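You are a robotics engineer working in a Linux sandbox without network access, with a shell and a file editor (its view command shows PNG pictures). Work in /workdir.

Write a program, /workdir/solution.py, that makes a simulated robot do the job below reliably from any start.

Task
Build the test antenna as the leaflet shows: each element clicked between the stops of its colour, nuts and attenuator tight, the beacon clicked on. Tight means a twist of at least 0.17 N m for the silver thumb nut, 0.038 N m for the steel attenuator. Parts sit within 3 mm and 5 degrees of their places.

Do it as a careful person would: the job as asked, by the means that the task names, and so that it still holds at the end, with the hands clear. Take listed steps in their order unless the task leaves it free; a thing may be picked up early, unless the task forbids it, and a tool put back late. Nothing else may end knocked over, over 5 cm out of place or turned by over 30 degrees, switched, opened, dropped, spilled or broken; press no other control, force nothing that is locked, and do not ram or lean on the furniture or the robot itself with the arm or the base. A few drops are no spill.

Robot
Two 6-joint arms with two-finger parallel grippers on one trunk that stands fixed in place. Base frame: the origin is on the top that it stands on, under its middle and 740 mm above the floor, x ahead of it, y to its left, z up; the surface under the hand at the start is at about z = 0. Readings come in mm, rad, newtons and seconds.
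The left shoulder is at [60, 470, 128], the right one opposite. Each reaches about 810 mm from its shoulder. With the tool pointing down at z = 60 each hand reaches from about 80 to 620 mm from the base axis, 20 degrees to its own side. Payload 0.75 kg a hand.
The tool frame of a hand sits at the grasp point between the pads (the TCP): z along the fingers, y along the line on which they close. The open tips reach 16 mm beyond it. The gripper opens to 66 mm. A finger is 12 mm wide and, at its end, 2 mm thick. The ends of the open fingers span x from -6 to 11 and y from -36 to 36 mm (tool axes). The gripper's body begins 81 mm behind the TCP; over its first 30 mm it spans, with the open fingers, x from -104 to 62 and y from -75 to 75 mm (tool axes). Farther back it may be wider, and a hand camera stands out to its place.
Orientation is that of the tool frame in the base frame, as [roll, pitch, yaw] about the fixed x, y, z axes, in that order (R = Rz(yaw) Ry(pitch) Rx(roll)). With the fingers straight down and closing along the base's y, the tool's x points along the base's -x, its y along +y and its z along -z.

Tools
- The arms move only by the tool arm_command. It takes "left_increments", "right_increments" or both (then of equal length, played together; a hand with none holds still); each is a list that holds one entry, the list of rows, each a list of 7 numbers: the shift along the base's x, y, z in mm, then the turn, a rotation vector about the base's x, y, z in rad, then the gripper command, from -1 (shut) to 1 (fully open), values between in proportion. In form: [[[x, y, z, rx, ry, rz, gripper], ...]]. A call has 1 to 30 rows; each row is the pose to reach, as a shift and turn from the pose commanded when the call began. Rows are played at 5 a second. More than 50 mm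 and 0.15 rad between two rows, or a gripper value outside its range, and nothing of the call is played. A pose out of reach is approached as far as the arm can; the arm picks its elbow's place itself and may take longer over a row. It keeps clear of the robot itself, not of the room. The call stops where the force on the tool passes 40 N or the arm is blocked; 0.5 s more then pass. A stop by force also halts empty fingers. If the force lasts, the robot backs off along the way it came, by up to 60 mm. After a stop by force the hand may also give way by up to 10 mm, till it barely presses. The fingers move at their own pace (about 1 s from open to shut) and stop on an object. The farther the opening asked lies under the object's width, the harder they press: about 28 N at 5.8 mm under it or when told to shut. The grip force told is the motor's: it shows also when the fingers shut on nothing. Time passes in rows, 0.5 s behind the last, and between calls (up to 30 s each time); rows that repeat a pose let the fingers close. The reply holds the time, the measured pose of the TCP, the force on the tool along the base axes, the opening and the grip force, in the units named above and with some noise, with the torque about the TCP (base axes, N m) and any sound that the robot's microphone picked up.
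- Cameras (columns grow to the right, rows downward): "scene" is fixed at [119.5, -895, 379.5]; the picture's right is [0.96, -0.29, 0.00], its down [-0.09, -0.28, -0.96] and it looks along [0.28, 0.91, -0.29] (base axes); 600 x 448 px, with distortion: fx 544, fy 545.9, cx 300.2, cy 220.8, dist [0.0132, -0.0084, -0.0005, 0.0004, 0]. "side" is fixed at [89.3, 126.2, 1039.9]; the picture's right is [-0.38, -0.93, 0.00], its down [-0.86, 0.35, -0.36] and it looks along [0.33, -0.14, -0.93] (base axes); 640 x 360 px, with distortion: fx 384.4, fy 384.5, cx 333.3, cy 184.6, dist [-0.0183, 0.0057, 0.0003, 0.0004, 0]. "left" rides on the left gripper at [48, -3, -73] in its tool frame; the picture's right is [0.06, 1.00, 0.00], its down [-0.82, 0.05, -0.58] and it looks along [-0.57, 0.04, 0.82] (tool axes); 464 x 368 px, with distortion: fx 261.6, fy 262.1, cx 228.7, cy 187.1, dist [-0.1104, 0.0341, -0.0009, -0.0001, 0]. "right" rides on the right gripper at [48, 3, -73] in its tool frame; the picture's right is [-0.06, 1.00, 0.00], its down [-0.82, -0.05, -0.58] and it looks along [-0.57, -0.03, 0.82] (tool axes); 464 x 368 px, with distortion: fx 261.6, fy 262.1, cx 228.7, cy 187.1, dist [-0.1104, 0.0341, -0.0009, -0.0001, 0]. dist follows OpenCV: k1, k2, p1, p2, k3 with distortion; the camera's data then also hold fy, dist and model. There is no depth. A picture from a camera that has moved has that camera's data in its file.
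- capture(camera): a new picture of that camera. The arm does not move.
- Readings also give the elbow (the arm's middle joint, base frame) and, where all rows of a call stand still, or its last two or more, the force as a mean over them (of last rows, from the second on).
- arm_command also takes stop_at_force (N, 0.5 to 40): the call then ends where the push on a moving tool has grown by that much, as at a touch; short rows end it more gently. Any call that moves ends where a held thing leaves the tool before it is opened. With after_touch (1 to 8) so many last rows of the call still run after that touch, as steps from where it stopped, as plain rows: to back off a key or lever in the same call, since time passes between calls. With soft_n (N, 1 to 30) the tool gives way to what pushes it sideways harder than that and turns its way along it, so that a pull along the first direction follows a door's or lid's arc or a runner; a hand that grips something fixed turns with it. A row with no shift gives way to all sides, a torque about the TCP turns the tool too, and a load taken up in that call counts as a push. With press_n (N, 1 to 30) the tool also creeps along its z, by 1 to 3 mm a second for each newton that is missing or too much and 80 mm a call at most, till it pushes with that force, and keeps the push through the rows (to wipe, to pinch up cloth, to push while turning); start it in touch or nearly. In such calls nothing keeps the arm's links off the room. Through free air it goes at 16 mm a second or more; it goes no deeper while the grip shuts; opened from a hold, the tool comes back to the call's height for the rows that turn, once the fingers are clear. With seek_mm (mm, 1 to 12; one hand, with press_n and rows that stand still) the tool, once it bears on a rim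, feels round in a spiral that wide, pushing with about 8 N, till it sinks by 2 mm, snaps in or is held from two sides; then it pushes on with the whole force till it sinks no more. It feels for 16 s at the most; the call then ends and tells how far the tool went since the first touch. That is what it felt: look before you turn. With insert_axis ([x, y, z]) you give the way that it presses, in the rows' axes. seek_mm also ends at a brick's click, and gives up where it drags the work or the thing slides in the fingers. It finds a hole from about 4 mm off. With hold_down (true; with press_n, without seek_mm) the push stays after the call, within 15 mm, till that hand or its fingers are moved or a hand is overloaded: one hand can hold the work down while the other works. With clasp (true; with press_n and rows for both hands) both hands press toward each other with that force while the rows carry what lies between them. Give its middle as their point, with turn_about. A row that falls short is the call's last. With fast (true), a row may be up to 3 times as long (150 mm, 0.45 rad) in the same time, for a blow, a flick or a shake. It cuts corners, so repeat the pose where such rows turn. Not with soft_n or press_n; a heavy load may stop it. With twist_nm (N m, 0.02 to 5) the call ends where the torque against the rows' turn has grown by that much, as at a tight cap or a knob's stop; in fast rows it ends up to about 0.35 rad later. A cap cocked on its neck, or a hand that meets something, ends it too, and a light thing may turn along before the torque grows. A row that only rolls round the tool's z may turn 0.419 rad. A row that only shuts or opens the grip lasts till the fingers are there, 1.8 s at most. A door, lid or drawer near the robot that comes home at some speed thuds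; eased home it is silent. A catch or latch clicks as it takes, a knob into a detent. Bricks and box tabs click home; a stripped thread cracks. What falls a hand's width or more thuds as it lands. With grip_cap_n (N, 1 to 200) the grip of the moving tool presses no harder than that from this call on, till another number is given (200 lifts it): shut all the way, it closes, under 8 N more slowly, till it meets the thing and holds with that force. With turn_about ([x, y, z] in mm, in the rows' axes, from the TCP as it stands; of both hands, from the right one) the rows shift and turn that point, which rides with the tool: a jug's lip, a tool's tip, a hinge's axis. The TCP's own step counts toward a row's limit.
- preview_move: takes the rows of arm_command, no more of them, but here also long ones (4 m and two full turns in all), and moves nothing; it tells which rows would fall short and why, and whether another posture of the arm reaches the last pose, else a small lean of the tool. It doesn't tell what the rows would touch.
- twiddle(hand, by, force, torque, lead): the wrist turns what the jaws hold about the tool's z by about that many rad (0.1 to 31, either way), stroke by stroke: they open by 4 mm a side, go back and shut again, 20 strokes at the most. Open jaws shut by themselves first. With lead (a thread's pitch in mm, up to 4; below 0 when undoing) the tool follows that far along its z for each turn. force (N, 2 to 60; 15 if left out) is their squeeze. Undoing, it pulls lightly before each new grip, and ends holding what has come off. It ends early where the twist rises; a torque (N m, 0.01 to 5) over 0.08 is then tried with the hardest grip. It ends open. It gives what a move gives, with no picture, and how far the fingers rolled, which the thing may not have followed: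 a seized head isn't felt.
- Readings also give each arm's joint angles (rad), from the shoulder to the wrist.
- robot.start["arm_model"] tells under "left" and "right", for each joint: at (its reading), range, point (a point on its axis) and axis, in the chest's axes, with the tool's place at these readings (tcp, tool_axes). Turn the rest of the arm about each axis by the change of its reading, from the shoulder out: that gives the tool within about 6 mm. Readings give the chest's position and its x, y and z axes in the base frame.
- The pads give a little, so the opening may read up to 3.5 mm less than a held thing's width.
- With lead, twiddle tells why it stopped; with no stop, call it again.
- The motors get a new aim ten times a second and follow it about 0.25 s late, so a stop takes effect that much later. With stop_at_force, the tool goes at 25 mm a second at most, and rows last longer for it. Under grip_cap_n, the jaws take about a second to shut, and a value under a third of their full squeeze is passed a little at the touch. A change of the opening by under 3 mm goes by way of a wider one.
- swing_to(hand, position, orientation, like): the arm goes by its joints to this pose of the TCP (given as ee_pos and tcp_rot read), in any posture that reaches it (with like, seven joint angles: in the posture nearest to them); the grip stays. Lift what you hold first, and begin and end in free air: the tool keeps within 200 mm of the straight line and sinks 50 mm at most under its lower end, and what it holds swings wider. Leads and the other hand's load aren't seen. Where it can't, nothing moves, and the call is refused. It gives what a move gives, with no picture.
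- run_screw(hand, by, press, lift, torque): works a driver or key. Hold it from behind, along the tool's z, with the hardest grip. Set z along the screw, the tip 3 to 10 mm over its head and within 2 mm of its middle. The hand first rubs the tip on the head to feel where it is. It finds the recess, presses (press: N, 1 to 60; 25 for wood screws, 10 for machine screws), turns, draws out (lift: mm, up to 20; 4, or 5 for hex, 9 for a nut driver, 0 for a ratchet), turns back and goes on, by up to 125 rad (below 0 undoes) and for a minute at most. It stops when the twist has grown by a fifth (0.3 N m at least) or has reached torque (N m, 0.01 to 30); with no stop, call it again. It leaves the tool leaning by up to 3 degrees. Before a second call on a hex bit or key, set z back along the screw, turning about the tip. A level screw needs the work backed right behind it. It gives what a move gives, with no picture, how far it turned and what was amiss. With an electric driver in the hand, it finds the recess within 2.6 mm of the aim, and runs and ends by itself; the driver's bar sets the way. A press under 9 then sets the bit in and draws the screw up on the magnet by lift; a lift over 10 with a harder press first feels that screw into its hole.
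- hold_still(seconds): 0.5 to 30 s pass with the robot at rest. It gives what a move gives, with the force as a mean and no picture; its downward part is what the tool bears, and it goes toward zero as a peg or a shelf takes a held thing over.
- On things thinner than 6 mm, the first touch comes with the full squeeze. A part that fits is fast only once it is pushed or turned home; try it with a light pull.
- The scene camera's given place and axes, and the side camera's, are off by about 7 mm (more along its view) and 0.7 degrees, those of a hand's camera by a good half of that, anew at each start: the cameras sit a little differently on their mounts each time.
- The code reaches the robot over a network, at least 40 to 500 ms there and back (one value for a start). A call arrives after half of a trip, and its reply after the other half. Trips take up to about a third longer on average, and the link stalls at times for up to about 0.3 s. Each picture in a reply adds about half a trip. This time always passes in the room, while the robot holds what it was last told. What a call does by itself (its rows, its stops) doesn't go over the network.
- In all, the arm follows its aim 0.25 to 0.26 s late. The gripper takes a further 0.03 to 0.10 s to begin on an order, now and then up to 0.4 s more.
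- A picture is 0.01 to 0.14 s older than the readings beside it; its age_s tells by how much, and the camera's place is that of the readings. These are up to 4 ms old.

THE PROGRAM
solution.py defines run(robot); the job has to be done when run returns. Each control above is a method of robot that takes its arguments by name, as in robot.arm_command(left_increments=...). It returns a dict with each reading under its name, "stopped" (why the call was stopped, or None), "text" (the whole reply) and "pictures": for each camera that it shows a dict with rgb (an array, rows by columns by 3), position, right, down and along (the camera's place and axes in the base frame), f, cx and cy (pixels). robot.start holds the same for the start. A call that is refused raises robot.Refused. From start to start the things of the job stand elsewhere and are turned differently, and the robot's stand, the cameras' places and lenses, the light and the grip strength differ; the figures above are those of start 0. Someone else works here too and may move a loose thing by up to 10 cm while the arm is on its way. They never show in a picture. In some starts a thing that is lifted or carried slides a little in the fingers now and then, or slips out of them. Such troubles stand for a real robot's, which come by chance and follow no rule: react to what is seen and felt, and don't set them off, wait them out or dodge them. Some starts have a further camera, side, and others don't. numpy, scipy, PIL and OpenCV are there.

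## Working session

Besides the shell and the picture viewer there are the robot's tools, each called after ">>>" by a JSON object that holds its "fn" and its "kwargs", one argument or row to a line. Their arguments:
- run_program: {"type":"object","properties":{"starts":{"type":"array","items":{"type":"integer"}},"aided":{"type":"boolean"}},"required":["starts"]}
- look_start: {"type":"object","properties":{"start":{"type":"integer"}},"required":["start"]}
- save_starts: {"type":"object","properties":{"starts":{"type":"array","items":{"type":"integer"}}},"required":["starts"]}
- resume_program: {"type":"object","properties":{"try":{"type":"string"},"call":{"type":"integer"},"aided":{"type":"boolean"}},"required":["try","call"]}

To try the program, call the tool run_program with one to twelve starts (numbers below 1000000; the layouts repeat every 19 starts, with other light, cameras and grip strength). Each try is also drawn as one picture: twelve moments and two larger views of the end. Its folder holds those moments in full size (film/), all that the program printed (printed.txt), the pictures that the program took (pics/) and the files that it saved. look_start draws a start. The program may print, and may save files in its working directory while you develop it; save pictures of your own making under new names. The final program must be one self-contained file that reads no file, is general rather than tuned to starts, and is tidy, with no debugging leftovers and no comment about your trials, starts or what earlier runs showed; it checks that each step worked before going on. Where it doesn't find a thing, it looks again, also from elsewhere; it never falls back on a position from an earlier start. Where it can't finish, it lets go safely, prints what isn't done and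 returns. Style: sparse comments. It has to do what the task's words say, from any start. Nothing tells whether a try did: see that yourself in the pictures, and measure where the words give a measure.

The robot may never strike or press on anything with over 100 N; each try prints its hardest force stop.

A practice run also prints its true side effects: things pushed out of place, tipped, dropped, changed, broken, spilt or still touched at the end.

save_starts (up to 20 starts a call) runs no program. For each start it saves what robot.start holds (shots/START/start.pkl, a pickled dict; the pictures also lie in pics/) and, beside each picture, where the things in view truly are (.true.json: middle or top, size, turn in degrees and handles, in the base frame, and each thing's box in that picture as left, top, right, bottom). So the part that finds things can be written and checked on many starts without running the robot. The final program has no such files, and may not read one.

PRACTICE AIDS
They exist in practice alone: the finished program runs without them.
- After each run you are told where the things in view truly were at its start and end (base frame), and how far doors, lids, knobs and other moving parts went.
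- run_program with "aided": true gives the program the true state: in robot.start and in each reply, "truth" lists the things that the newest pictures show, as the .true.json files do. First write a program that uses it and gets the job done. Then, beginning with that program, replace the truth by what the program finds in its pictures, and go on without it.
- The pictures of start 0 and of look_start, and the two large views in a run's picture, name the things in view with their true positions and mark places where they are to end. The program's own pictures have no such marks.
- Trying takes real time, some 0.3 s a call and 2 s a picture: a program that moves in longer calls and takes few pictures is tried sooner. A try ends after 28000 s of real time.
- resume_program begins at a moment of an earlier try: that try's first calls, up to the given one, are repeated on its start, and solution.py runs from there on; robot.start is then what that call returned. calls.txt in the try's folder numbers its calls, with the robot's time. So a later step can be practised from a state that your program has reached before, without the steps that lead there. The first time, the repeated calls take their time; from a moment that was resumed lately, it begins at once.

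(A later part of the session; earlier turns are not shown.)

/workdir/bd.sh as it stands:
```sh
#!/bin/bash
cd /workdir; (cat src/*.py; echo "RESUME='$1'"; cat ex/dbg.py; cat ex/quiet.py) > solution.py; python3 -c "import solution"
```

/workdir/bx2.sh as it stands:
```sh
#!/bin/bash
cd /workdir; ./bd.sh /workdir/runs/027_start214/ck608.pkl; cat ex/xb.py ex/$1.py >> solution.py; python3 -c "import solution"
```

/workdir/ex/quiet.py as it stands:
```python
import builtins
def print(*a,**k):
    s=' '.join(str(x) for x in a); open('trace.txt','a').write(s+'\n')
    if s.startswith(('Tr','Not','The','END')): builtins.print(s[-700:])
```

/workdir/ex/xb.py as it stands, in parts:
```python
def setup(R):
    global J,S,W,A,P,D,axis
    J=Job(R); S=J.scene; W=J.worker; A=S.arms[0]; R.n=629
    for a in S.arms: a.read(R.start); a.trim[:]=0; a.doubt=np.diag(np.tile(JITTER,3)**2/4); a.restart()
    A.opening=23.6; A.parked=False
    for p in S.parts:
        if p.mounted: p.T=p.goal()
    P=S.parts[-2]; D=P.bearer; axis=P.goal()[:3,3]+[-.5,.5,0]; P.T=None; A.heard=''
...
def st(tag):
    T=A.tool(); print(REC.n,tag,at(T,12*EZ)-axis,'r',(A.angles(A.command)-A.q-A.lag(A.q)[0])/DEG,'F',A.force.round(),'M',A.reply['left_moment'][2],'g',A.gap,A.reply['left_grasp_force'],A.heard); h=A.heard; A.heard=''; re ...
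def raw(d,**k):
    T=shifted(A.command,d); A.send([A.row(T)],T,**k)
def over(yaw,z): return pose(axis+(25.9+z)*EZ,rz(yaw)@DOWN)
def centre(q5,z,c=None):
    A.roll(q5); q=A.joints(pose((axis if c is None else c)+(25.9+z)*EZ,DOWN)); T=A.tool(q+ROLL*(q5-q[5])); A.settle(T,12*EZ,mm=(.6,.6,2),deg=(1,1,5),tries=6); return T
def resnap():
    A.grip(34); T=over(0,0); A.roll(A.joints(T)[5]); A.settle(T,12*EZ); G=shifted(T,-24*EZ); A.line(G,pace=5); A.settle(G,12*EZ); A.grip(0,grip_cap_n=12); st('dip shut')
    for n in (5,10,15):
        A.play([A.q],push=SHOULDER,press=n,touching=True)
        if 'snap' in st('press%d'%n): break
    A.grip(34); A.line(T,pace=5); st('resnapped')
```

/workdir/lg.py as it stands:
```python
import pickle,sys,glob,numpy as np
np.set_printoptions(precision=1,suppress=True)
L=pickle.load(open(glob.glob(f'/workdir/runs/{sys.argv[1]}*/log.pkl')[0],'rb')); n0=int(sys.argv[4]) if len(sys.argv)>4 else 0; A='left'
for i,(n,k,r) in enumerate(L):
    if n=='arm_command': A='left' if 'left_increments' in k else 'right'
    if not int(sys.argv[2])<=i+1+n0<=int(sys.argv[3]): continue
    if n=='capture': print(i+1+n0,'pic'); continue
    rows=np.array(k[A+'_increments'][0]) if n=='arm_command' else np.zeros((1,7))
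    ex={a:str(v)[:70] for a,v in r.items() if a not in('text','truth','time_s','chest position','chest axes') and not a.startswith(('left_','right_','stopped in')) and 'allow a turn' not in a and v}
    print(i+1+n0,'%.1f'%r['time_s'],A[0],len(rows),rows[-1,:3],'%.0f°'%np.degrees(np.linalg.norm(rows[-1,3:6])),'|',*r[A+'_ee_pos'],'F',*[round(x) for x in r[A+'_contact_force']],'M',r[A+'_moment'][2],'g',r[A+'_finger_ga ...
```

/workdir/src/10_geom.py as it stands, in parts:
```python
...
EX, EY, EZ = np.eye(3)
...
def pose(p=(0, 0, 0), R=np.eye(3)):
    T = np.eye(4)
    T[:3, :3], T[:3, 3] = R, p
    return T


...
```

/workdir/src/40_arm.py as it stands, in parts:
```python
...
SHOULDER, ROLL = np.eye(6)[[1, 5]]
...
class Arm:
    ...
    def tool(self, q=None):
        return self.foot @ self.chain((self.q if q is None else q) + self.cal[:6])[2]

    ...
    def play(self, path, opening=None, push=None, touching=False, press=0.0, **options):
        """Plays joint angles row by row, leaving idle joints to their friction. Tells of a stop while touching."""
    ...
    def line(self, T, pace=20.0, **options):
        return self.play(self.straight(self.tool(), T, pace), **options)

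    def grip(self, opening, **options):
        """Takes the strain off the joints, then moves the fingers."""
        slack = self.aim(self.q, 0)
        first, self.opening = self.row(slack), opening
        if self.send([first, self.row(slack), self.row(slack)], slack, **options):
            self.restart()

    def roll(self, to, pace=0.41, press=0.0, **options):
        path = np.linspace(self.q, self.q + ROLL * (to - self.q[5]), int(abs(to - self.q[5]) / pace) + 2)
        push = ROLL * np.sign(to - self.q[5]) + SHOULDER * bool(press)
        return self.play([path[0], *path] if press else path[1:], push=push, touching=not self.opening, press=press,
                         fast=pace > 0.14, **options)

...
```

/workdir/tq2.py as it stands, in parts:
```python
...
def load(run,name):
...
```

```bash
cd /workdir && python3 lg.py 033 683 689 629 | cut -c1-120;  python3 lg.py 033 699 704 629 | cut -c1-120; python3 lg.py 033 640 660 629 | cut -c1-120
```

```text
683 1249.3 l 3 [0.2 1.5 0.7] 1° | 362.9 88.1 145.6 F -2 0 0 M 0.05 g 13.4 3.9 
684 1252.8 l 14 [  0.1   0.1 -14. ] 270° | 363.3 88.7 144.0 F 0 2 4 M 0.03 g 13.5 3.9 
685 1254.5 l 3 [ 0.6  0.4 12.7] 2° | 363.2 88.2 144.1 F 2 -1 -1 M -0.02 g 24.3 0.0 
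686 1257.7 l 12 [-0.  -0.5  0.1] 269° | 362.3 88.3 144.7 F -4 4 -4 M 0.01 g 24.3 0.0 
687 1259.9 l 3 [-0.9  0.1  0.6] 1° | 362.5 87.9 145.2 F -2 2 0 M -0.01 g 13.4 4.9 ['heardpop']
688 1264.0 l 14 [ -0.   -0.3 -13.8] 269° | 362.7 88.1 142.6 F -2 4 2 M 0.01 g 13.4 2.5 
689 1265.6 l 3 [ 0.4 -0.  11.7] 1° | 362.8 88.1 142.7 F 1 -1 0 M 0.04 g 23.6 0.1 
699 1281.5 l 6 [-0.7  0.1 38.3] 2° | 362.3 89.1 144.7 F 1 0 -5 M 0.0 g 33.4 0.0 
700 pic
701 1283.8 l 4 [  0.    0.9 -13.1] 86° | 362.0 88.9 145.8 F 2 -4 1 M -0.03 g 33.4 0.1 
702 1287.5 l 3 [-0.3 -0.2  1.1] 0° | 363.0 89.1 145.9 F 1 1 0 M 0.01 g 13.1 4.1 
703 1291.1 l 14 [  0.8   0.3 -14.6] 270° | 362.9 88.5 141.2 F 2 0 2 M -0.02 g 13.3 2.4 ['heardpop']
704 1292.7 l 3 [ 0.1 -0.9 10. ] 2° | 362.8 88.4 141.0 F 4 -4 2 M -0.01 g 24.6 0.1 
640 1158.4 l 12 [ 0.3 -0.2 -0.1] 269° | 363.4 88.9 139.9 F 1 -3 0 M 0.0 g 24.7 0.1 
641 1159.4 l 1 [-1.8 -0.4 12.9] 2° | 363.2 88.7 140.3 F 2 -2 -2 M 0.03 g 24.7 0.0 
642 1160.4 l 1 [-0.7 -0.2  4. ] 0° | 362.4 88.3 145.8 F 5 -6 -1 M 0.02 g 24.7 0.1 
643 1163.1 l 3 [ 0.9  0.6 -9.7] 1° | 362.5 88.3 146.0 F 3 -4 0 M -0.01 g 13.1 3.1 
644 1166.9 l 14 [ -0.1   0.1 -14. ] 270° | 362.9 88.8 144.1 F 0 1 5 M 0.04 g 13.6 3.5 
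645 1168.5 l 3 [ 0.6  0.3 12.3] 2° | 362.8 88.8 144.2 F 2 -2 -1 M 0.02 g 24.6 0.0 
646 1171.8 l 12 [-0.   0.1  0.1] 270° | 361.9 88.9 143.8 F -2 2 -2 M -0.02 g 24.6 0.1 
647 1174.0 l 3 [-0.9  0.1 -0.4] 1° | 362.7 88.8 143.9 F 4 -4 -1 M 0.01 g 13.0 5.8 
648 1177.7 l 14 [  0.6   0.1 -14.1] 269° | 362.8 88.8 143.1 F 1 -1 7 M -0.04 g 13.0 5.5 
649 1179.2 l 3 [ 0.3 -0.2 13.4] 2° | 362.7 88.8 143.2 F 1 -3 1 M -0.04 g 24.3 0.0 
650 1182.4 l 12 [-0.   0.1  0.1] 269° | 362.1 89.5 142.5 F 1 -3 -1 M -0.03 g 24.3 0.0 
651 1183.4 l 1 [ 0.9 -1.2  2.1] 0° | 361.9 89.1 143.4 F -3 4 -4 M -0.01 g 24.3 0.1 
652 1186.1 l 3 [-1.6  1.5 -1.9] 1° | 362.8 88.8 144.0 F 5 -4 0 M -0.02 g 13.1 3.6 
653 1190.2 l 14 [  0.7  -0.1 -13.6] 269° | 362.6 89.2 140.7 F 3 -4 4 M 0.04 g 13.5 2.5 
654 1191.8 l 3 [ 0.   0.1 10.9] 2° | 362.5 89.3 140.6 F 4 -6 1 M -0.02 g 23.4 0.0 
655 1192.8 l 1 [-0.1  0.1 -0.1] 0° | 362.4 89.4 140.5 F 4 -5 2 M 0.0 g 23.4 0.0 
656 1193.7 l 1 [ 0.7 -0.9  6.1] 0° | 361.8 90.3 141.0 F -1 2 -4 M 0.04 g 23.4 0.1 
657 1194.8 l 1 [-0.1 -2.2  2.3] 0° | 363.1 88.5 147.1 F -3 3 -3 M -0.02 g 23.4 0.0 
658 1195.7 l 1 [-2.5  2.6 -5.2] 1° | 362.6 88.6 144.2 F 5 -8 3 M 0.0 g 23.4 0.1 
659 1198.5 l 3 [ 2.2 -0.6  0.7] 1° | 362.0 89.2 143.3 F 3 -3 0 M 0.02 g 13.8 4.6 
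660 1202.1 l 14 [ -0.7   0.9 -15.2] 270° | 362.9 89.6 141.8 F -3 4 3 M -0.02 g 13.9 3.8 
```

```bash
cd /workdir && cat > ex/x7.py <<'E'
def _run(R):
    setup(R); A.grip(34)
    for q in (-1.5,-2.7,.7): A.roll(q)
    for cap in (1,3,6,10):
        centre(.7,-2); A.grip(0,grip_cap_n=cap); h=st('shut%d'%cap)
        if 'pop' not in h: A.play([A.q-SHOULDER*k/500 for k in range(1,6)],push=-SHOULDER,touching=True); h=st('lifted')
        if 'pop' in h: A.play([A.q],push=SHOULDER,press=9,touching=True); resnap(); break
        A.grip(24)
    for d,press in ((EY,12),(EY,3),(EX,3),(EX,12)):
        centre(.7,0); A.grip(0,grip_cap_n=2); A.play([A.q]*2,push=SHOULDER,press=2,touching=True,grip_cap_n=200); A.play([A.q],push=SHOULDER,press=press,touching=True); h=st('pressed %d %s'%(press,d))
        for k in range(12):
            if 'pop' in h: break
            raw(1.2*d); h=st('push')
        A.line(over(0,0)@pose(R=(over(0,0)[:3,:3].T@A.tool()[:3,:3])),touching=True); A.grip(24)
        if 'pop' in h: resnap()
E
./bx2.sh x7
```

```text
(no output)
```

>>> {"fn": "resume_program", "kwargs": {
  "try": "027_start214",
  "call": 629,
  "aided": true
}}

```text
start 214: the program ran to its end; ended at 1313 s after 135 calls; force stops 0; side effects: none; picture: runs/034_start214/film.png
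truly, at the start (base frame, mm): aluminium boom middle [273.0, -10.0, 24.0], turned -90.0 degrees; black post middle [626.0, 288.0, 23.0], turned -82.0 degrees; cream bush middle [472.0, 168.0, 14.0], turned -106.0 degrees; black post middle [466.0, -300.0, 31.0], turned 178.0 degrees; cream bush middle [150.0, -213.0, 6.0], turned 148.0 degrees; silver thumb nut middle [312.0, 144.0, 15.0], turned -1.0 degrees; silver thumb nut middle [305.0, -256.0, 15.0], turned 76.0 degrees; black reflector middle [177.0, -287.0, 16.0], turned -173.0 degrees; white dipole middle [499.0, 260.0, 20.0], turned -13.0 degrees; brown director middle [389.0, -351.0, 24.0], turned 36.0 degrees; red director middle [190.0, 338.0, 16.0], turned -171.0 degrees; orange director middle [496.0, -124.0, 16.0], turned -168.0 degrees; yellow director middle [185.0, 208.0, 16.0], turned -39.0 degrees; green director middle [166.0, -154.0, 16.0], turned 165.0 degrees; blue director middle [240.0, 293.0, 24.0], turned -106.0 degrees; purple director middle [182.0, 126.0, 16.0], turned 167.0 degrees
truly, at the end (base frame, mm): aluminium boom middle [365.0, -10.0, 89.0], turned -90.0 degrees; black post middle [367.0, 166.0, 45.0], turned 8.0 degrees; black post middle [366.0, -186.0, 45.0], turned 55.0 degrees; cream bush middle [366.0, -187.0, 74.0], turned -138.0 degrees; silver thumb nut middle [366.0, 166.0, 102.0], turned 71.0 degrees; silver thumb nut middle [366.0, -186.0, 102.0], turned 180.0 degrees; black reflector middle [365.0, 128.0, 102.0], turned -91.0 degrees; white dipole middle [365.0, 92.0, 105.0], turned 90.0 degrees; brown director middle [365.0, 54.0, 102.0], turned 91.0 degrees; red director middle [365.0, 20.0, 102.0], turned 91.0 degrees; orange director middle [365.0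, -14.0, 102.0], turned -89.0 degrees; yellow director middle [365.0, -48.0, 102.0], turned -90.0 degrees; green director middle [365.0, -82.0, 102.0], turned -90.0 degrees; blue director middle [365.0, -116.0, 102.0], turned 89.0 degrees; purple director middle [365.0, -150.0, 102.0], turned 88.0 degrees; steel attenuator middle [365.0, 92.0, 138.0], turned -27.0 degrees
END real 322 calls 764 t1313 cpu 2
```

```bash
cd /workdir && sed 's/ r \[[^]]*\]//' runs/034_start214/trace.txt | cut -c1-130 | tr -s ' '
```

```text
641 shut1 [ 0.8 0.2 11.6] F [-0. 2. 0.] M -0.01 g 14.0 1.5 
642 lifted [ 0.8 0.2 12.7] F [-1. 0. -6.] M -0.01 g 14.1 2.0 
647 shut3 [ 1. 0.1 12.8] F [-1. 1. -0.] M -0.06 g 13.5 4.0 
648 lifted [ 1.2 -0. 13.9] F [ 7. -9. 0.] M -0.01 g 13.9 4.1 
653 shut6 [ 0.5 0.1 11.9] F [ 0. 1. -1.] M -0.01 g 13.5 7.8 
654 lifted [ 0.4 0.2 12.3] F [ 5. -5. -4.] M 0.02 g 13.6 8.0 
657 shut10 [ 1. 0.2 14.1] F [-1. 1. 0.] M -0.01 g 13.6 9.2 
 HEARD 658 pop
658 lifted [ 1.8 -0.8 17.6] F [ 3. -6. -2.] M 0.01 g 13.6 9.6 pop
668 dip shut [ -0.1 0.2 -10.1] F [ 2. -2. 0.] M 0.02 g 21.4 9.3 
669 press5 [ -0.1 0.2 -10.3] F [-4. 5. 7.] M -0.01 g 21.4 10.5 snap
671 resnapped [ 0.3 -1.3 12.6] F [-1. 1. -6.] M 0.0 g 34.3 0.1 
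 HEARD 676 pop
678 pressed 12 [0. 1. 0.] [-0.2 -0.3 12.8] F [-0. 1. 10.] M 0.04 g 12.7 31.9 pop
685 dip shut [ -0.2 -0.3 -11.2] F [-1. 0. 0.] M 0.0 g 21.6 9.7 
686 press5 [ -0.1 0.1 -12.7] F [-2. 4. 5.] M 0.0 g 21.7 10.1 snap
688 resnapped [ 0. -0. 13.7] F [-0. -0. -5.] M 0.01 g 33.7 0.0 
692 pressed 3 [0. 1. 0.] [ 0.5 0.2 13.6] F [-4. 4. 4.] M 0.0 g 12.8 33.3 
693 push [ 0.5 0.2 13.6] F [-3. 6. 4.] M -0.02 g 12.8 32.9 
694 push [ 0.5 0.2 13.6] F [ 3. -4. 11.] M 0.0 g 12.8 32.5 
695 push [ 0.5 0.2 13.6] F [ 4. -7. 11.] M -0.02 g 12.8 33.1 
696 push [ 0.5 0.2 13.6] F [ 7. -9. 14.] M 0.01 g 12.8 33.0 
697 push [ 0.4 0.3 13.5] F [ 8. -12. 14.] M 0.07 g 12.8 33.0 
698 push [ 0.4 0.3 13.5] F [ 9. -12. 14.] M 0.05 g 12.8 32.9 
699 push [ 0.3 0.4 13.5] F [ 10. -16. 13.] M 0.01 g 12.8 33.1 
 HEARD 700 pop
700 push [-0.4 1.4 13.1] F [ 8. -13. 12.] M 0.01 g 12.8 33.2 pop
709 dip shut [ 0.6 0.3 -11. ] F [ 6. -6. 5.] M -0.01 g 21.6 9.8 snap
710 press5 [ 0.7 0.4 -11.1] F [ 1. -1. 10.] M 0.0 g 21.7 10.1 
711 press10 [ 0.7 0.4 -11.1] F [-2. 4. 9.] M -0.02 g 21.7 9.6 
712 press15 [ 0.7 0.4 -11.2] F [ 2. -2. 16.] M -0.01 g 21.7 9.8 
714 resnapped [ 0.1 0.1 11.9] F [ 0. 0. -6.] M 0.04 g 33.5 0.1 
718 pressed 3 [1. 0. 0.] [ 0.9 0.1 12.5] F [-2. 6. 4.] M -0.03 g 12.5 32.9 
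719 push [ 0.9 0.1 12.5] F [-7. 8. 2.] M 0.03 g 12.5 33.2 
720 push [ 0.9 0.1 12.6] F [-9. 10. 2.] M 0.02 g 12.5 33.2 
721 push [ 1. 0.2 12.6] F [-11. 11. 2.] M 0.0 g 12.5 32.8 
722 push [ 1.1 0.2 12.5] F [-11. 10. 2.] M 0.02 g 12.5 33.2 
723 push [ 1.3 0.1 12.6] F [-14. 14. 3.] M 0.0 g 12.5 32.9 
724 push [ 1.6 0.1 12.6] F [-12. 11. 3.] M -0.01 g 12.5 33.4 
725 push [ 1.8 0.1 12.7] F [-14. 14. 2.] M 0.0 g 12.5 33.3 
726 push [ 2.9 -0.1 12.8] F [-16. 14. 3.] M 0.01 g 12.5 33.3 
727 push [ 3.9 -0.2 12.9] F [-14. 15. 3.] M 0.01 g 12.5 33.0 
728 push [ 4.8 -0. 12.9] F [-15. 14. 3.] M 0.04 g 12.5 33.4 
729 push [ 5.7 -0.2 13.2] F [-15. 14. 3.] M 0.06 g 12.4 33.3 
730 push [ 6.7 -0. 13.4] F [-15. 14. 5.] M 0.0 g 12.4 32.8 
740 pressed 12 [1. 0. 0.] [ 0.4 -0.3 12.7] F [-2. 3. 12.] M -0.02 g 12.7 33.0 
741 push [ 0.4 -0.3 12.7] F [-5. 6. 11.] M -0.01 g 12.7 33.1 
742 push [ 0.4 -0.3 12.7] F [-7. 8. 10.] M 0.01 g 12.7 33.1 
743 push [ 0.5 -0.3 12.7] F [-10. 10. 10.] M -0.02 g 12.7 32.8 
744 push [ 0.6 -0.3 12.7] F [-9. 8. 10.] M 0.02 g 12.7 32.8 
745 push [ 0.5 -0.3 12.8] F [-12. 11. 9.] M 0.0 g 12.7 32.8 
746 push [ 0.6 -0.3 12.8] F [-12. 11. 9.] M 0.03 g 12.7 32.8 
747 push [ 0.8 -0.2 12.8] F [-14. 12. 10.] M 0.02 g 12.7 32.7 
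748 push [ 1.1 -0.2 12.9] F [-15. 13. 9.] M 0.05 g 12.7 33.0 
 HEARD 749 pop
749 push [ 4.3 -1. 12.2] F [-10. 9. 10.] M -0.01 g 12.7 33.8 pop
760 dip shut [-0.1 0.2 -9.4] F [ 3. -4. 1.] M 0.02 g 21.3 10.1 
761 press5 [-0.1 0.2 -9.8] F [ 0. -0. 6.] M -0.01 g 21.3 9.5 
762 press10 [ -0.2 -0.3 -10.9] F [-1. 1. 8.] M 0.03 g 21.3 9.6 snap
764 resnapped [-0.6 0.7 13.6] F [ 0. -0. -6.] M -0.03 g 34.5 0.1 
END real 322 calls 764 t1313 cpu 2
```

```bash
cd /workdir && python3 lg.py 034 672 678 629 | cut -c1-120; python3 - <<'E'
import pickle,numpy as np
np.set_printoptions(precision=2,suppress=True)
for run in ('032','033','034'):
    L=pickle.load(open(f'/workdir/runs/{run}_start214/log.pkl','rb')); p=None
    for i,(n,k,r) in enumerate(L):
        if n!='arm_command': continue
        if p and p['left_finger_gap']>20 and r['left_finger_gap']<15:
            print(run,i+630,'cap',k.get('grip_cap_n'),'dt %.1f'%(r['time_s']-p['time_s']),p['left_finger_gap'],np.subtract(p['left_ee_pos'],[362.8,88.8,144]),np.subtract(r['left_ee_pos'],p['left_ee_pos']),np.subtract(r['left_joint angles'],p['left_joint angles'])[[0,1,3,4,5]]*57.3,'q%.1f'%r['left_joint angles'][6],r['left_finger_gap'],r['left_grasp_force'],r.get('heard') or '')
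        p=r
L=pickle.load(open(f'/workdir/runs/034_start214/log.pkl','rb'))
E
```

```text
672 1196.3 l 1 [ -0.2  -1.1 -13.3] 10° | 363.4 86.3 143.6 F 3 -3 1 M 0.03 g 34.3 0.1 
673 1197.3 l 1 [-0.8  2.4 -0.2] 1° | 363.7 88.2 143.4 F 2 -2 0 M 0.02 g 34.3 0.1 
674 1198.3 l 1 [-1.5  0.  -0. ] 0° | 362.0 89.5 143.5 F 1 -1 0 M -0.03 g 34.3 0.0 
675 1199.3 l 1 [ 1.5 -2.3  0.2] 1° | 361.9 88.0 143.5 F -1 2 -1 M 0.0 g 34.3 0.1 
676 1202.1 l 3 [-0.2  0.6  0.4] 0° | 362.2 88.2 143.8 F 1 -2 0 M 0.0 g 13.6 3.2 ['heardpop']
677 1203.3 l 2 [  0.4   0.  -11.9] 1° | 362.2 88.2 143.5 F 0 2 3 M -0.01 g 12.7 31.1 
678 1204.2 l 1 [-1.   1.3 -8.8] 1° | 362.2 88.2 143.3 F 0 1 10 M 0.04 g 12.7 31.9 
032 642 cap 1 dt 3.2 24.2 [-1.1 -0.3  0.3] [ 1.3 -0.2  0.7] [-0.11  0.    0.   -0.06 -0.23] q2.4 13.8 3.8 
032 649 cap 1 dt 3.0 24.0 [-0.8  0.1  0.2] [ 0.8 -0.2  0.7] [ 0.    0.   -0.11 -0.11 -0.11] q2.4 13.7 3.3 
032 656 cap 2 dt 3.2 24.8 [-0.4 -0.4 -0.8] [ 0.1 -0.3  0.4] [0. 0. 0. 0. 0.] q2.4 13.3 3.6 
032 663 cap 2 dt 3.2 24.5 [-0.7 -0.6  1.7] [ 0.5 -0.4  0.3] [ 0.    0.   -0.11  0.    0.  ] q2.4 13.2 3.5 
032 675 cap 3 dt 3.4 23.7 [-0.6 -1.   0. ] [ 0.1 -0.3  0.4] [ 0.06  0.   -0.11  0.    0.  ] q2.4 13.1 3.6 
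033 637 cap 3 dt 3.5 34.4 [-0.1 -0.6  0.6] [0.3 0.2 0.1] [0.   0.   0.   0.06 0.  ] q2.4 13.8 4.4 
033 643 cap 3 dt 2.7 24.7 [-0.4 -0.5  1.8] [0.1 0.  0.2] [ 0.    0.    0.    0.   -0.11] q2.3 13.1 3.1 
033 647 cap 3 dt 2.2 24.6 [-0.9  0.1 -0.2] [ 0.8 -0.1  0.1] [ 0.    0.    0.    0.   -0.06] q2.3 13.0 5.8 
033 652 cap 3 dt 2.7 24.3 [-0.9  0.3 -0.6] [ 0.9 -0.3  0.6] [ 0.    0.   -0.11 -0.11  0.  ] q2.3 13.1 3.6 
033 659 cap 3 dt 2.8 23.4 [-0.2 -0.2  0.2] [-0.6  0.6 -0.9] [ 0.    0.    0.17 -0.17 -0.11] q-2.4 13.8 4.6 
033 664 cap 3 dt 2.8 23.6 [-0.2 -0.2  2.3] [0.5 0.3 0.5] [-0.06 -0.11  0.    0.    0.  ] q-2.4 13.6 4.0 
033 669 cap 3 dt 2.7 24.4 [0.1 0.  1.5] [0.1 0.1 0.3] [0. 0. 0. 0. 0.] q-2.4 13.0 4.0 
033 673 cap 3 dt 3.4 24.5 [-0.1 -0.2  1.4] [0.1 0.  0.3] [0.   0.   0.   0.   0.11] q2.3 13.0 3.8 
033 683 cap 3 dt 2.7 24.5 [-0.2 -0.7  1.3] [0.3 0.  0.3] [ 0.    0.   -0.06  0.11  0.  ] q2.4 13.4 3.9 
033 687 cap 3 dt 2.2 24.3 [-0.5 -0.5  0.7] [ 0.2 -0.4  0.5] [ 0.    0.   -0.11  0.11  0.  ] q2.3 13.4 4.9 pop
033 702 cap 2 dt 3.7 33.4 [-0.8  0.1  1.8] [1.  0.2 0.1] [-0.11  0.   -0.11  0.   -0.11] q2.4 13.1 4.1 
033 721 cap 2 dt 3.5 34.4 [-0.2 -0.3 -0.4] [0.4 0.2 0. ] [-0.11  0.    0.11  0.   -0.11] q2.3 13.3 2.9 
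033 729 cap 2 dt 3.1 23.5 [-0.5 -0.1  0.1] [ 0.3 -0.1  0.5] [0. 0. 0. 0. 0.] q2.4 13.5 4.4 
033 737 cap 2 dt 2.6 24.3 [-0.4  0.2 -2. ] [ 0.3 -0.1  0.4] [0. 0. 0. 0. 0.] q2.4 13.6 2.9 
033 746 cap 2 dt 3.1 24.3 [ 0.   0.1 -0.3] [ 0.1 -0.4  0.7] [ 0.    0.   -0.11  0.    0.  ] q2.4 13.3 4.1 
033 754 cap 2 dt 3.2 24.0 [ 0.  -0.7  0. ] [ 0.1 -0.1  0.2] [0.   0.   0.   0.11 0.  ] q2.4 13.3 4.3 
033 767 cap 2 dt 3.1 23.6 [-0.3 -0.4  0.5] [0.6 0.2 0.2] [-0.11  0.    0.    0.   -0.11] q2.4 13.6 4.4 
034 641 cap 1 dt 2.7 34.4 [-0.6 -1.3 -2.1] [1.  1.3 0.3] [-0.11 -0.11  0.   -0.29  0.  ] q0.7 14.0 1.5 
034 647 cap 3 dt 2.7 24.3 [-0.2  0.1 -0.5] [ 0.7 -0.2 -0.1] [ 0.    0.    0.   -0.23 -0.11] q0.7 13.5 4.0 
034 653 cap 6 dt 2.2 23.7 [-0.8 -0.2 -1.3] [ 0.8  0.1 -0.2] [ 0.    0.    0.   -0.17 -0.11] q0.7 13.5 7.8 
034 657 cap 10 dt 2.0 23.7 [ 0.  -0.5  0.1] [0.5 0.5 0.6] [-0.11  0.   -0.06  0.    0.06] q0.7 13.6 9.2 
034 676 cap 2 dt 2.8 34.3 [-0.9 -0.8 -0.5] [0.3 0.2 0.3] [ 0.   -0.11 -0.11 -0.11  0.  ] q0.7 13.6 3.2 pop
034 690 cap 2 dt 3.3 33.7 [-0.1 -0.8 -0.4] [0.2 0.7 0.7] [ 0.    0.   -0.11 -0.11  0.4 ] q0.7 13.8 3.8 
034 716 cap 2 dt 3.3 33.5 [ 0.  -0.1 -1. ] [0.4 0.  0.3] [0. 0. 0. 0. 0.] q0.7 13.3 3.7 
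034 738 cap 2 dt 2.7 23.5 [-0.1 -0.9 -0.6] [0.1 0.3 0.1] [0.   0.   0.   0.   0.11] q0.7 13.5 4.1 
```

```bash
cd /workdir; ls; wc -l src/*.py; cat bd.sh bx2.sh; cat src/40_arm.py
```

```text
P.json
armfit.py
armfit2.py
ba.py
band.py
bd.sh
bx.sh
bx2.sh
cal0.py
cams0.pkl
cams1.pkl
dev.py
dev0.py
ed.py
ex
exbase.py
fing.py
fit0.py
idn.py
idn2.py
kin0.py
lg.py
mock.py
models.py
mont.py
ortho0.py
pics
plot.py
runs
shots
showlog.py
sl.py
solution.py
src
start0
t1.py
t10.py
t2.py
t3.py
t4.py
t5.py
t6.py
t7.py
t8.py
t9.py
tab.py
tab2.py
tq.py
tq2.py
tq3.py
tq4.py
tq5.py
v
   98 src/10_geom.py
  118 src/20_shape.py
  105 src/25_kit.py
  141 src/30_view.py
  328 src/40_arm.py
  245 src/45_find.py
   70 src/47_parts.py
  187 src/50_scene.py
  127 src/60_plan.py
  234 src/70_skills.py
  152 src/80_job.py
    8 src/90_run.py
 1813 total
#!/bin/bash
cd /workdir; (cat src/*.py; echo "RESUME='$1'"; cat ex/dbg.py; cat ex/quiet.py) > solution.py; python3 -c "import solution"
#!/bin/bash
cd /workdir; ./bd.sh /workdir/runs/027_start214/ck608.pkl; cat ex/xb.py ex/$1.py >> solution.py; python3 -c "import solution"
# ---------------------------------------------------------------- an arm

UPPER, FORE, HAND = np.array([59.5, 0, 300.0]), 300.0, 199.9
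LOWEST = np.array([-2.9, -1.2, 0.42, -1.5, 0.35, -2.98])
HIGHEST = np.array([2.9, 1.19, 2.7, 1.5, 2.13, 2.98])
JITTER = np.array([0.11, 0.17, 0.24, 0.14, 0.21, 0.24]) * DEG
SHOULDER, ROLL = np.eye(6)[[1, 5]]
OPEN, GIVE = 66.0, 0.15 * DEG


class Trouble(Exception):
    pass


class Arm:
    """Kinematics, calibrated from the hand's pictures, and moves that allow for the joints' friction.

    cal holds the offsets of the joints, of the camera on its mount, and of the arm's foot on the bench."""

    def __init__(self, robot, name):
        self.robot, self.name = robot, name
        self.side = 1 if name == "left" else -1
        self.shoulder = np.add(robot.start["arm_model"][name]["point"][1], robot.start["chest position"])
        self.read(robot.start)
        picture = robot.start["pictures"][name]
        axes = np.c_[picture["right"], picture["down"], picture["along"]]
        self.given_mount = step(unstep(inv(self.chain(self.q)[2]) @ pose(picture["position"], axes)))
        self.adopt(np.zeros(18))
        self.info = np.diag(np.r_[np.array([1, 1, 1, 3, 3, 3]) * DEG, [5] * 3, [0.5 * DEG] * 3,
                                  40, 200, 5, [0.5 * DEG] * 2, 3 * DEG] ** -2)
        self.white = np.full(3, 185.0)
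        self.trim = np.zeros(12)
        self.doubt = np.diag(np.tile(JITTER, 3) ** 2 / 4)
        self.restart(8.0)
        self.opening = OPEN
        self.held, self.grasp, self.hold, self.heard, self.parked = None, None, None, "", False

    def adopt(self, cal):
        self.cal = cal
        self.mount = self.given_mount @ step(cal[6:12])
        self.foot = pose(self.shoulder) @ step(cal[12:]) @ pose(-self.shoulder)
        behind = (SIDE_WALL - 70 - at(self.foot, self.shoulder)[1]) / UPPER[2]
        self.lowest = np.where(SHOULDER, np.clip(-behind, -0.7, -0.18), LOWEST)

    def read(self, reply):
        self.reply = reply
        R = Rotation.from_euler("xyz", reply[self.name + "_tcp_rot"]).as_matrix()
        self.q = self.angles(pose(reply[self.name + "_ee_pos"], R))
        self.gap = reply[self.name + "_finger_gap"]
        self.force = np.array(reply[self.name + "_contact_force"], float)
        return reply

    def chain(self, q):
        """Points on the joints' axes, the axes, and the tool's pose, as the robot reckons them."""
        s, q = -self.side, q / DEG
        R1 = rz(s * q[0]) @ ry(q[1])
        R2 = R1 @ ry(q[2])
        R4 = R2 @ rz(s * q[3]) @ ry(q[4])
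        elbow = self.shoulder + R1 @ UPPER
        wrist = elbow + FORE * R2[:, 2]
        return (np.array([self.shoulder, self.shoulder, elbow, wrist, wrist, wrist]),
                np.array([s * EZ, R1[:, 1], R1[:, 1], s * R2[:, 2], R4[:, 1], s * R4[:, 2]]),
                pose(wrist + HAND * R4[:, 2], R4 @ rz(s * q[5])))

    def angles(self, T):
        s, upper, bend = -self.side, norm(UPPER), np.arctan2(UPPER[0], UPPER[2])
        w = T[:3, 3] - HAND * T[:3, 2] - self.shoulder
        waist = np.arctan2(w[1], w[0])
        e = np.arccos(np.clip((w @ w - upper ** 2 - FORE ** 2) / (2 * upper * FORE), -1, 1))
        lean = np.arctan2(np.hypot(w[0], w[1]), w[2]) - np.arctan2(FORE * np.sin(e), upper + FORE * np.cos(e))
        M = (rot(waist * EZ) @ rot((lean + e) * EY)).T @ T[:3, :3]
        return np.array([s * waist, lean - bend, e + bend, s * np.arctan2(M[1, 2], M[0, 2]),
                         np.arccos(np.clip(M[2, 2], -1, 1)), s * np.arctan2(M[2, 1], -M[2, 0])])

    def tool(self, q=None):
        return self.foot @ self.chain((self.q if q is None else q) + self.cal[:6])[2]

    def joints(self, T):
        return self.angles(inv(self.foot) @ T) - self.cal[:6]

    def reaches(self, T):
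        q = self.joints(T)
        return bool(np.all((self.lowest < q) & (q < HIGHEST)))

    def jacobian(self, point, q=None):
        origins, axes, _ = self.chain((self.q if q is None else q) + self.cal[:6])
        axes = axes @ self.foot[:3, :3].T
        return np.r_[np.cross(axes, point - at(self.foot, origins)).T, axes.T]

    # ---- moves

    def lag(self, q):
        """The middle and half width of the band within which a command leaves each joint at rest."""
        origins, axes, T = self.chain(q)
        load = np.zeros(6)
        for kg, middle, n in ((0.8, 0.3 * origins[1] + 0.7 * origins[2], 2),
                              (0.85, 0.4 * origins[2] + 0.6 * origins[3], 3), (0.9, at(T, [-12, 0, -125]), 5)):
            load[:n] -= 9.81e-3 * kg * np.cross(axes[:n], middle - origins[:n])[:, 2]
        band = DEG * ([0.16, 0.53, 0.03, 0.15, 0.23, 0.25] + abs(load) * [0, 0.08, 0.13, 0.25, 0.4, 0])
        return self.trim[:6] - GIVE * load, np.clip(band + self.trim[6:], 0.5 * band, 2 * band)

    def aim(self, q, push, press=0.0):
        """The command for joint angles q, each pushed toward an edge of its band, and bearing down by press (N)."""
        middle, band = self.lag(q)
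        if press:
            middle = middle - GIVE * press * self.jacobian(self.tool(q)[:3, 3], q)[2] / 1000
        return self.chain(q + middle + band * push)[2]

    def restart(self, mm=2.0):
        self.command = shifted(self.aim(self.q, 0), -3 * EZ)
        self.doubt[12:] = self.doubt[:, 12:] = 0
        self.doubt[12:, 12:] = spread(mm, mm / 4)

    def learn(self, before, push):
        """A Kalman update of the bands and of the commanded pose, from where the joints came to rest."""
        moved = self.q - before
        far = min(abs(moved[:5]).max(), 0.5)
        way = np.sign(push) * (abs(push) > 0.75) * (abs(moved) > 0.1 * DEG)
        middle, band = self.lag(self.q)
        rest = self.q + middle + way * band
        T = self.chain(rest)[2]
        back = np.linalg.pinv(self.jacobian(self.tool(rest)[:3, 3], rest))
        miss = back @ np.r_[self.command[:3, 3] - T[:3, 3], rotvec(self.command @ inv(T))]
        miss -= np.clip(miss, -0.8 * band, 0.8 * band) * (way == 0)
        self.doubt += np.diag(np.r_[(0.01 + 0.5 * far) * JITTER ** 2, 0.05 * far * JITTER ** 2, np.zeros(6)])
        H = np.c_[np.eye(6), np.diag(way), back[:, :3], back[:, 3:] @ T[:3, :3]][miss != 0]
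        noise = np.diag((JITTER ** 2 * (1 + 2 * far + (way == 0)))[miss != 0])
        gain = self.doubt @ H.T @ np.linalg.inv(H @ self.doubt @ H.T + noise)
        x = gain @ miss[miss != 0]
        self.doubt -= gain @ H @ self.doubt
        self.trim += x[:12]
        self.command = shifted(self.command @ pose(R=rot(-x[15:])), -x[12:15])

    def row(self, T, before=np.zeros(7)):
        turn = rotvec(T @ inv(self.command))
        turn = min(turn, turn - 2 * np.pi * unit(turn), key=lambda v: norm(v - before[3:6]))
        return np.r_[T[:3, 3] - self.command[:3, 3], turn, np.clip(2 * self.opening / OPEN - 1, -1, 1)].tolist()

    def send(self, rows, last, **options):
        self.read(self.robot.arm_command(**{self.name + "_increments": [rows]}, **options))
        self.command = last
        self.heard += str(self.reply.get("heard") or "")
        return self.reply["stopped"]

    def play(self, path, opening=None, push=None, touching=False, press=0.0, **options):
        """Plays joint angles row by row, leaving idle joints to their friction. Tells of a stop while touching."""
        self.opening = self.opening if opening is None else opening
        before, q, way, aim, rows = self.q, self.q, np.zeros(6), self.command, []
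        stride = 3 if options.get("fast") else 1
        for goal in path:
            goal = np.clip(goal, self.lowest - 0.08, HIGHEST + 0.04)
            way = np.clip(way + (goal - q) / (0.1 * DEG), -1, 1) if push is None else push
            new = self.aim(goal, way, press)
            shift, turn = new[:3, 3] - aim[:3, 3], rotvec(new @ inv(aim))
            n = int(max(norm(shift) / 49, norm(turn) / 0.145) / stride) + 1
            rows += [pose(aim[:3, 3] + shift * k / n, rot(turn * k / n) @ aim[:3, :3]) for k in range(1, n + 1)]
            q, aim = goal, new
        while rows:
            steps = []
            while rows and len(steps) < 30 and (not steps or norm(steps[-1][3:6]) < 1.7 + stride):
                T = rows.pop(0)
                steps.append(self.row(T, *steps[-1:]))
            stop = self.send(steps, T, **options)
            if stop:
                self.read(self.robot.hold_still(seconds=0.5))
                self.restart()
                if not touching or "left the tool" in stop:
                    raise Trouble(stop)
                return stop
        if not touching:
            if norm((self.tool() - self.tool(q))[:3, 3]) > 15:
                self.restart(8.0)
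                raise Trouble("the hand fell short of its aim")
            self.learn(before, way)
        return None

    def between(self, a, b, pace=35.0):
        """Joint angles from a to b, at most pace mm apart."""
        T = [self.tool(a + (b - a) * t) for t in np.linspace(0, 1, 4)]
        n = 3 * max(max(norm(v[:3, 3] - u[:3, 3]) / pace, norm(rotvec(v @ inv(u))) / 0.125) for u, v in zip(T, T[1:]))
        return list(np.linspace(a, b, int(n) + 2)[1:])

    def straight(self, A, B, pace=20.0):
        shift, turn = B[:3, 3] - A[:3, 3], rotvec(B @ inv(A))
        n = int(max(norm(shift) / pace, norm(turn) / 0.125)) + 1
        return [self.joints(pose(A[:3, 3] + shift * k / n, rot(turn * k / n) @ A[:3, :3])) for k in range(1, n + 1)]

    def line(self, T, pace=20.0, **options):
        return self.play(self.straight(self.tool(), T, pace), **options)

    def grip(self, opening, **options):
        """Takes the strain off the joints, then moves the fingers."""
        slack = self.aim(self.q, 0)
        first, self.opening = self.row(slack), opening
        if self.send([first, self.row(slack), self.row(slack)], slack, **options):
            self.restart()

    def roll(self, to, pace=0.41, press=0.0, **options):
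        path = np.linspace(self.q, self.q + ROLL * (to - self.q[5]), int(abs(to - self.q[5]) / pace) + 2)
        push = ROLL * np.sign(to - self.q[5]) + SHOULDER * bool(press)
        return self.play([path[0], *path] if press else path[1:], push=push, touching=not self.opening, press=press,
                         fast=pace > 0.14, **options)

    def settle(self, T, point=TIP, mm=(0.5, 0.5, 1.2), deg=(1, 1, 1), tries=5, **options):
        """Corrects until a point of the tool is where the pose T has it, with as few joints as will do."""
        tolerance = np.r_[mm, np.array(deg) * DEG]
        for attempt in range(tries + 1):
            now = self.tool()
            error = np.r_[at(T, point) - at(now, point), rotvec(T @ inv(now))] / tolerance
            if abs(error).max() < 1 or attempt == tries:
                return abs(error).max()
            J = self.jacobian(at(now, point)) / tolerance[:, None]
            middle, band = self.lag(self.q)
            was, choices = (self.angles(self.command) - self.q - middle) / band, []
            for free in list(itertools.product((1, 0), repeat=6))[:-1]:
                dq = np.linalg.lstsq(J * free, error, rcond=None)[0] * free
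                push = np.where(dq == 0, was, np.sign(dq) * np.clip(np.sign(dq) * was, 0.8, 2))
                stir = abs(dq + (push - was) * band) @ [500, 500, 400, 215, 215, 60]
                choices.append((stir + 0.1 * sum(free) + 8 * np.sum((J @ dq - error) ** 4), *dq, *push))
            dq, push = np.reshape(min(choices)[1:], (2, 6))
            self.play([self.q + dq], push=push, **options)

    # ---- pictures

    def look(self):
        picture = self.robot.capture(camera=self.name)["pictures"][self.name]
        view = View(picture, None, self.white)
        view.q, view.gap = self.q, self.gap
        self.pose_view(view)
        return view

    def pose_view(self, view, margin=3):
        view.tool = self.tool(view.q)
        view.T = view.tool @ self.mount
        view.free[3:-3, 3:-3] = 1
        for s, solid in itertools.product((-1, 1), JAW_SLICES):
            uv = view.pixel(at(view.tool, (solid + [0, view.gap / 2, 0]) * [1, s, 1]))
            outline = cv2.convexHull(uv.round().astype(np.int32))
            cv2.fillConvexPoly(view.free, outline, 0)
            cv2.polylines(view.free, [outline], True, 0, 2 * margin)

    def camera_jacobian(self, view):
        ahead = np.kron(np.eye(2), view.T[:3, :3].T)
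        foot = adjoint(inv(view.T) @ self.foot @ pose(self.shoulder))
        return np.c_[ahead @ self.jacobian(view.T[:3, 3], view.q), np.eye(6), foot]

    def calibrate(self, views, reaches, fingers=False):
        """Refines cal so that the bench, and the fingers if asked, fit the edges in the views."""
        start = self.cal
        for reach in reaches:
            terms = []
            for view in views:
                J = self.camera_jacobian(view)
                terms.append((view.match(BENCH, np.eye(4), reach), -adjoint(view.T), J))
                if fingers:
                    view.free[3:-3, 3:-3] = 1
                    for s, shape in FINGERS.items():
                        T = pose([0, s * view.gap / 2, 0])
                        m = view.match(shape, view.tool @ T, 2 * reach - 3)
                        m["weight"] *= m["rim"] & (shape.points[m["index"], 2] > -28)
                        terms.append((m, -adjoint(inv(T) @ self.mount), np.eye(6, 18, 6)))
            x = np.zeros(18)
            for sigma in np.geomspace(reach / 2, max(0.6, reach / 8), 5):
                info, pull = self.info.copy(), self.info @ (start - self.cal - x)
                for m, A, J in terms:
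                    G = m["J"] @ A
                    r, w = assign(m, G @ (J @ x), sigma)
                    H = G.T * w @ G / sigma ** 2
                    damped = J.T @ np.linalg.inv(np.eye(6) + H @ spread(0.25, 0.06))
                    info += damped @ H @ J
                    pull += damped @ (G.T @ (w * r)) / sigma ** 2
                x += np.linalg.solve(info, pull)
            self.adopt(self.cal + x)
            for view in views:
                self.pose_view(view, max(3, int(reach)))
        self.info = info

    def locate(self, views):
        """Finds the bench with no first guess: lays what is green in the views over its plan, then calibrates."""
        plan = np.zeros((300, 400), "f4")
        for solid, material in zip(BENCH.solids, BENCH.material):
            corners = cv2.convexHull((solid[:, 1::-1] / 4 + [200, 50]).round().astype(np.int32))
            cv2.fillConvexPoly(plan, corners, float(MATERIALS[material] in ("board", "mat")))
        rays, green, raw = [], [], []
        for view in views:
            self.pose_view(view, 25)
            v, u = np.nonzero(view.free[::9, ::9])
            raw.append(cv2.blur(view.raw, (5, 5))[9 * v, 9 * u] + 5.0)
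            green.append(np.log(raw[-1]) @ [-1, 2, -1])
            rays.append(view.rays(9 * np.c_[u, v]) @ view.T[:3, :3])
        raw, green = np.concatenate(raw), np.concatenate(green)
        green = np.clip((green - np.median(green[abs(green - 0.04) < 0.12]) - 0.06) / 0.12, 0, 1)
        scale = np.diag(self.info) ** -0.5

        def floor(z):
            self.adopt(z * scale)
            points = []
            for view, d in zip(views, rays):
                C = self.tool(view.q) @ self.mount
                d = d @ C[:3, :3].T
                points.append(C[:3, 3] + d * ((6 - C[2, 3]) / np.minimum(d[:, 2], -0.05))[:, None])
            return np.concatenate(points)

        def misfit(z, soft):
            return sample(soft, floor(z)[:, 1::-1] / 4 + [200, 50]) - green

        def descend(z, blurs):
            for blur in blurs:
                soft = cv2.GaussianBlur(plan, (0, 0), blur / 4)
                for _ in range(3):
                    J = np.stack([(misfit(z + e, soft) - misfit(z - e, soft)) / (2 * e.max())
                                  for e in np.diag(np.minimum(0.3, 3 / scale))], 1)
                    z = z - np.linalg.solve(J.T @ J + np.eye(18), J.T @ misfit(z, soft) + z)
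            return np.sum(misfit(z, soft) ** 2) + z @ z, tuple(z)

        rough = min(descend(np.eye(18)[13] * y / scale, (25,)) for y in (-150, -50, 50, 150))[1]
        P = floor(np.array(descend(np.array(rough), (14, 7))[1]))
        board = (green > 0.9) & (abs(P[:, 0] - 355) < 115) & (abs(P[:, 1]) < 365)
        if board.sum() < 100:
            raise Trouble("the bench is not in sight")
        raw = raw[board] - 5
        self.white = np.median(raw / raw[:, 1:2], axis=0) * np.median(raw[:, 1]) / [0.545, 0.65, 0.591]
        for view in views:
            view.balance(self.white)
            self.pose_view(view, 20)
        self.calibrate(views, (20, 12, 8, 5, 3), fingers=True)
```

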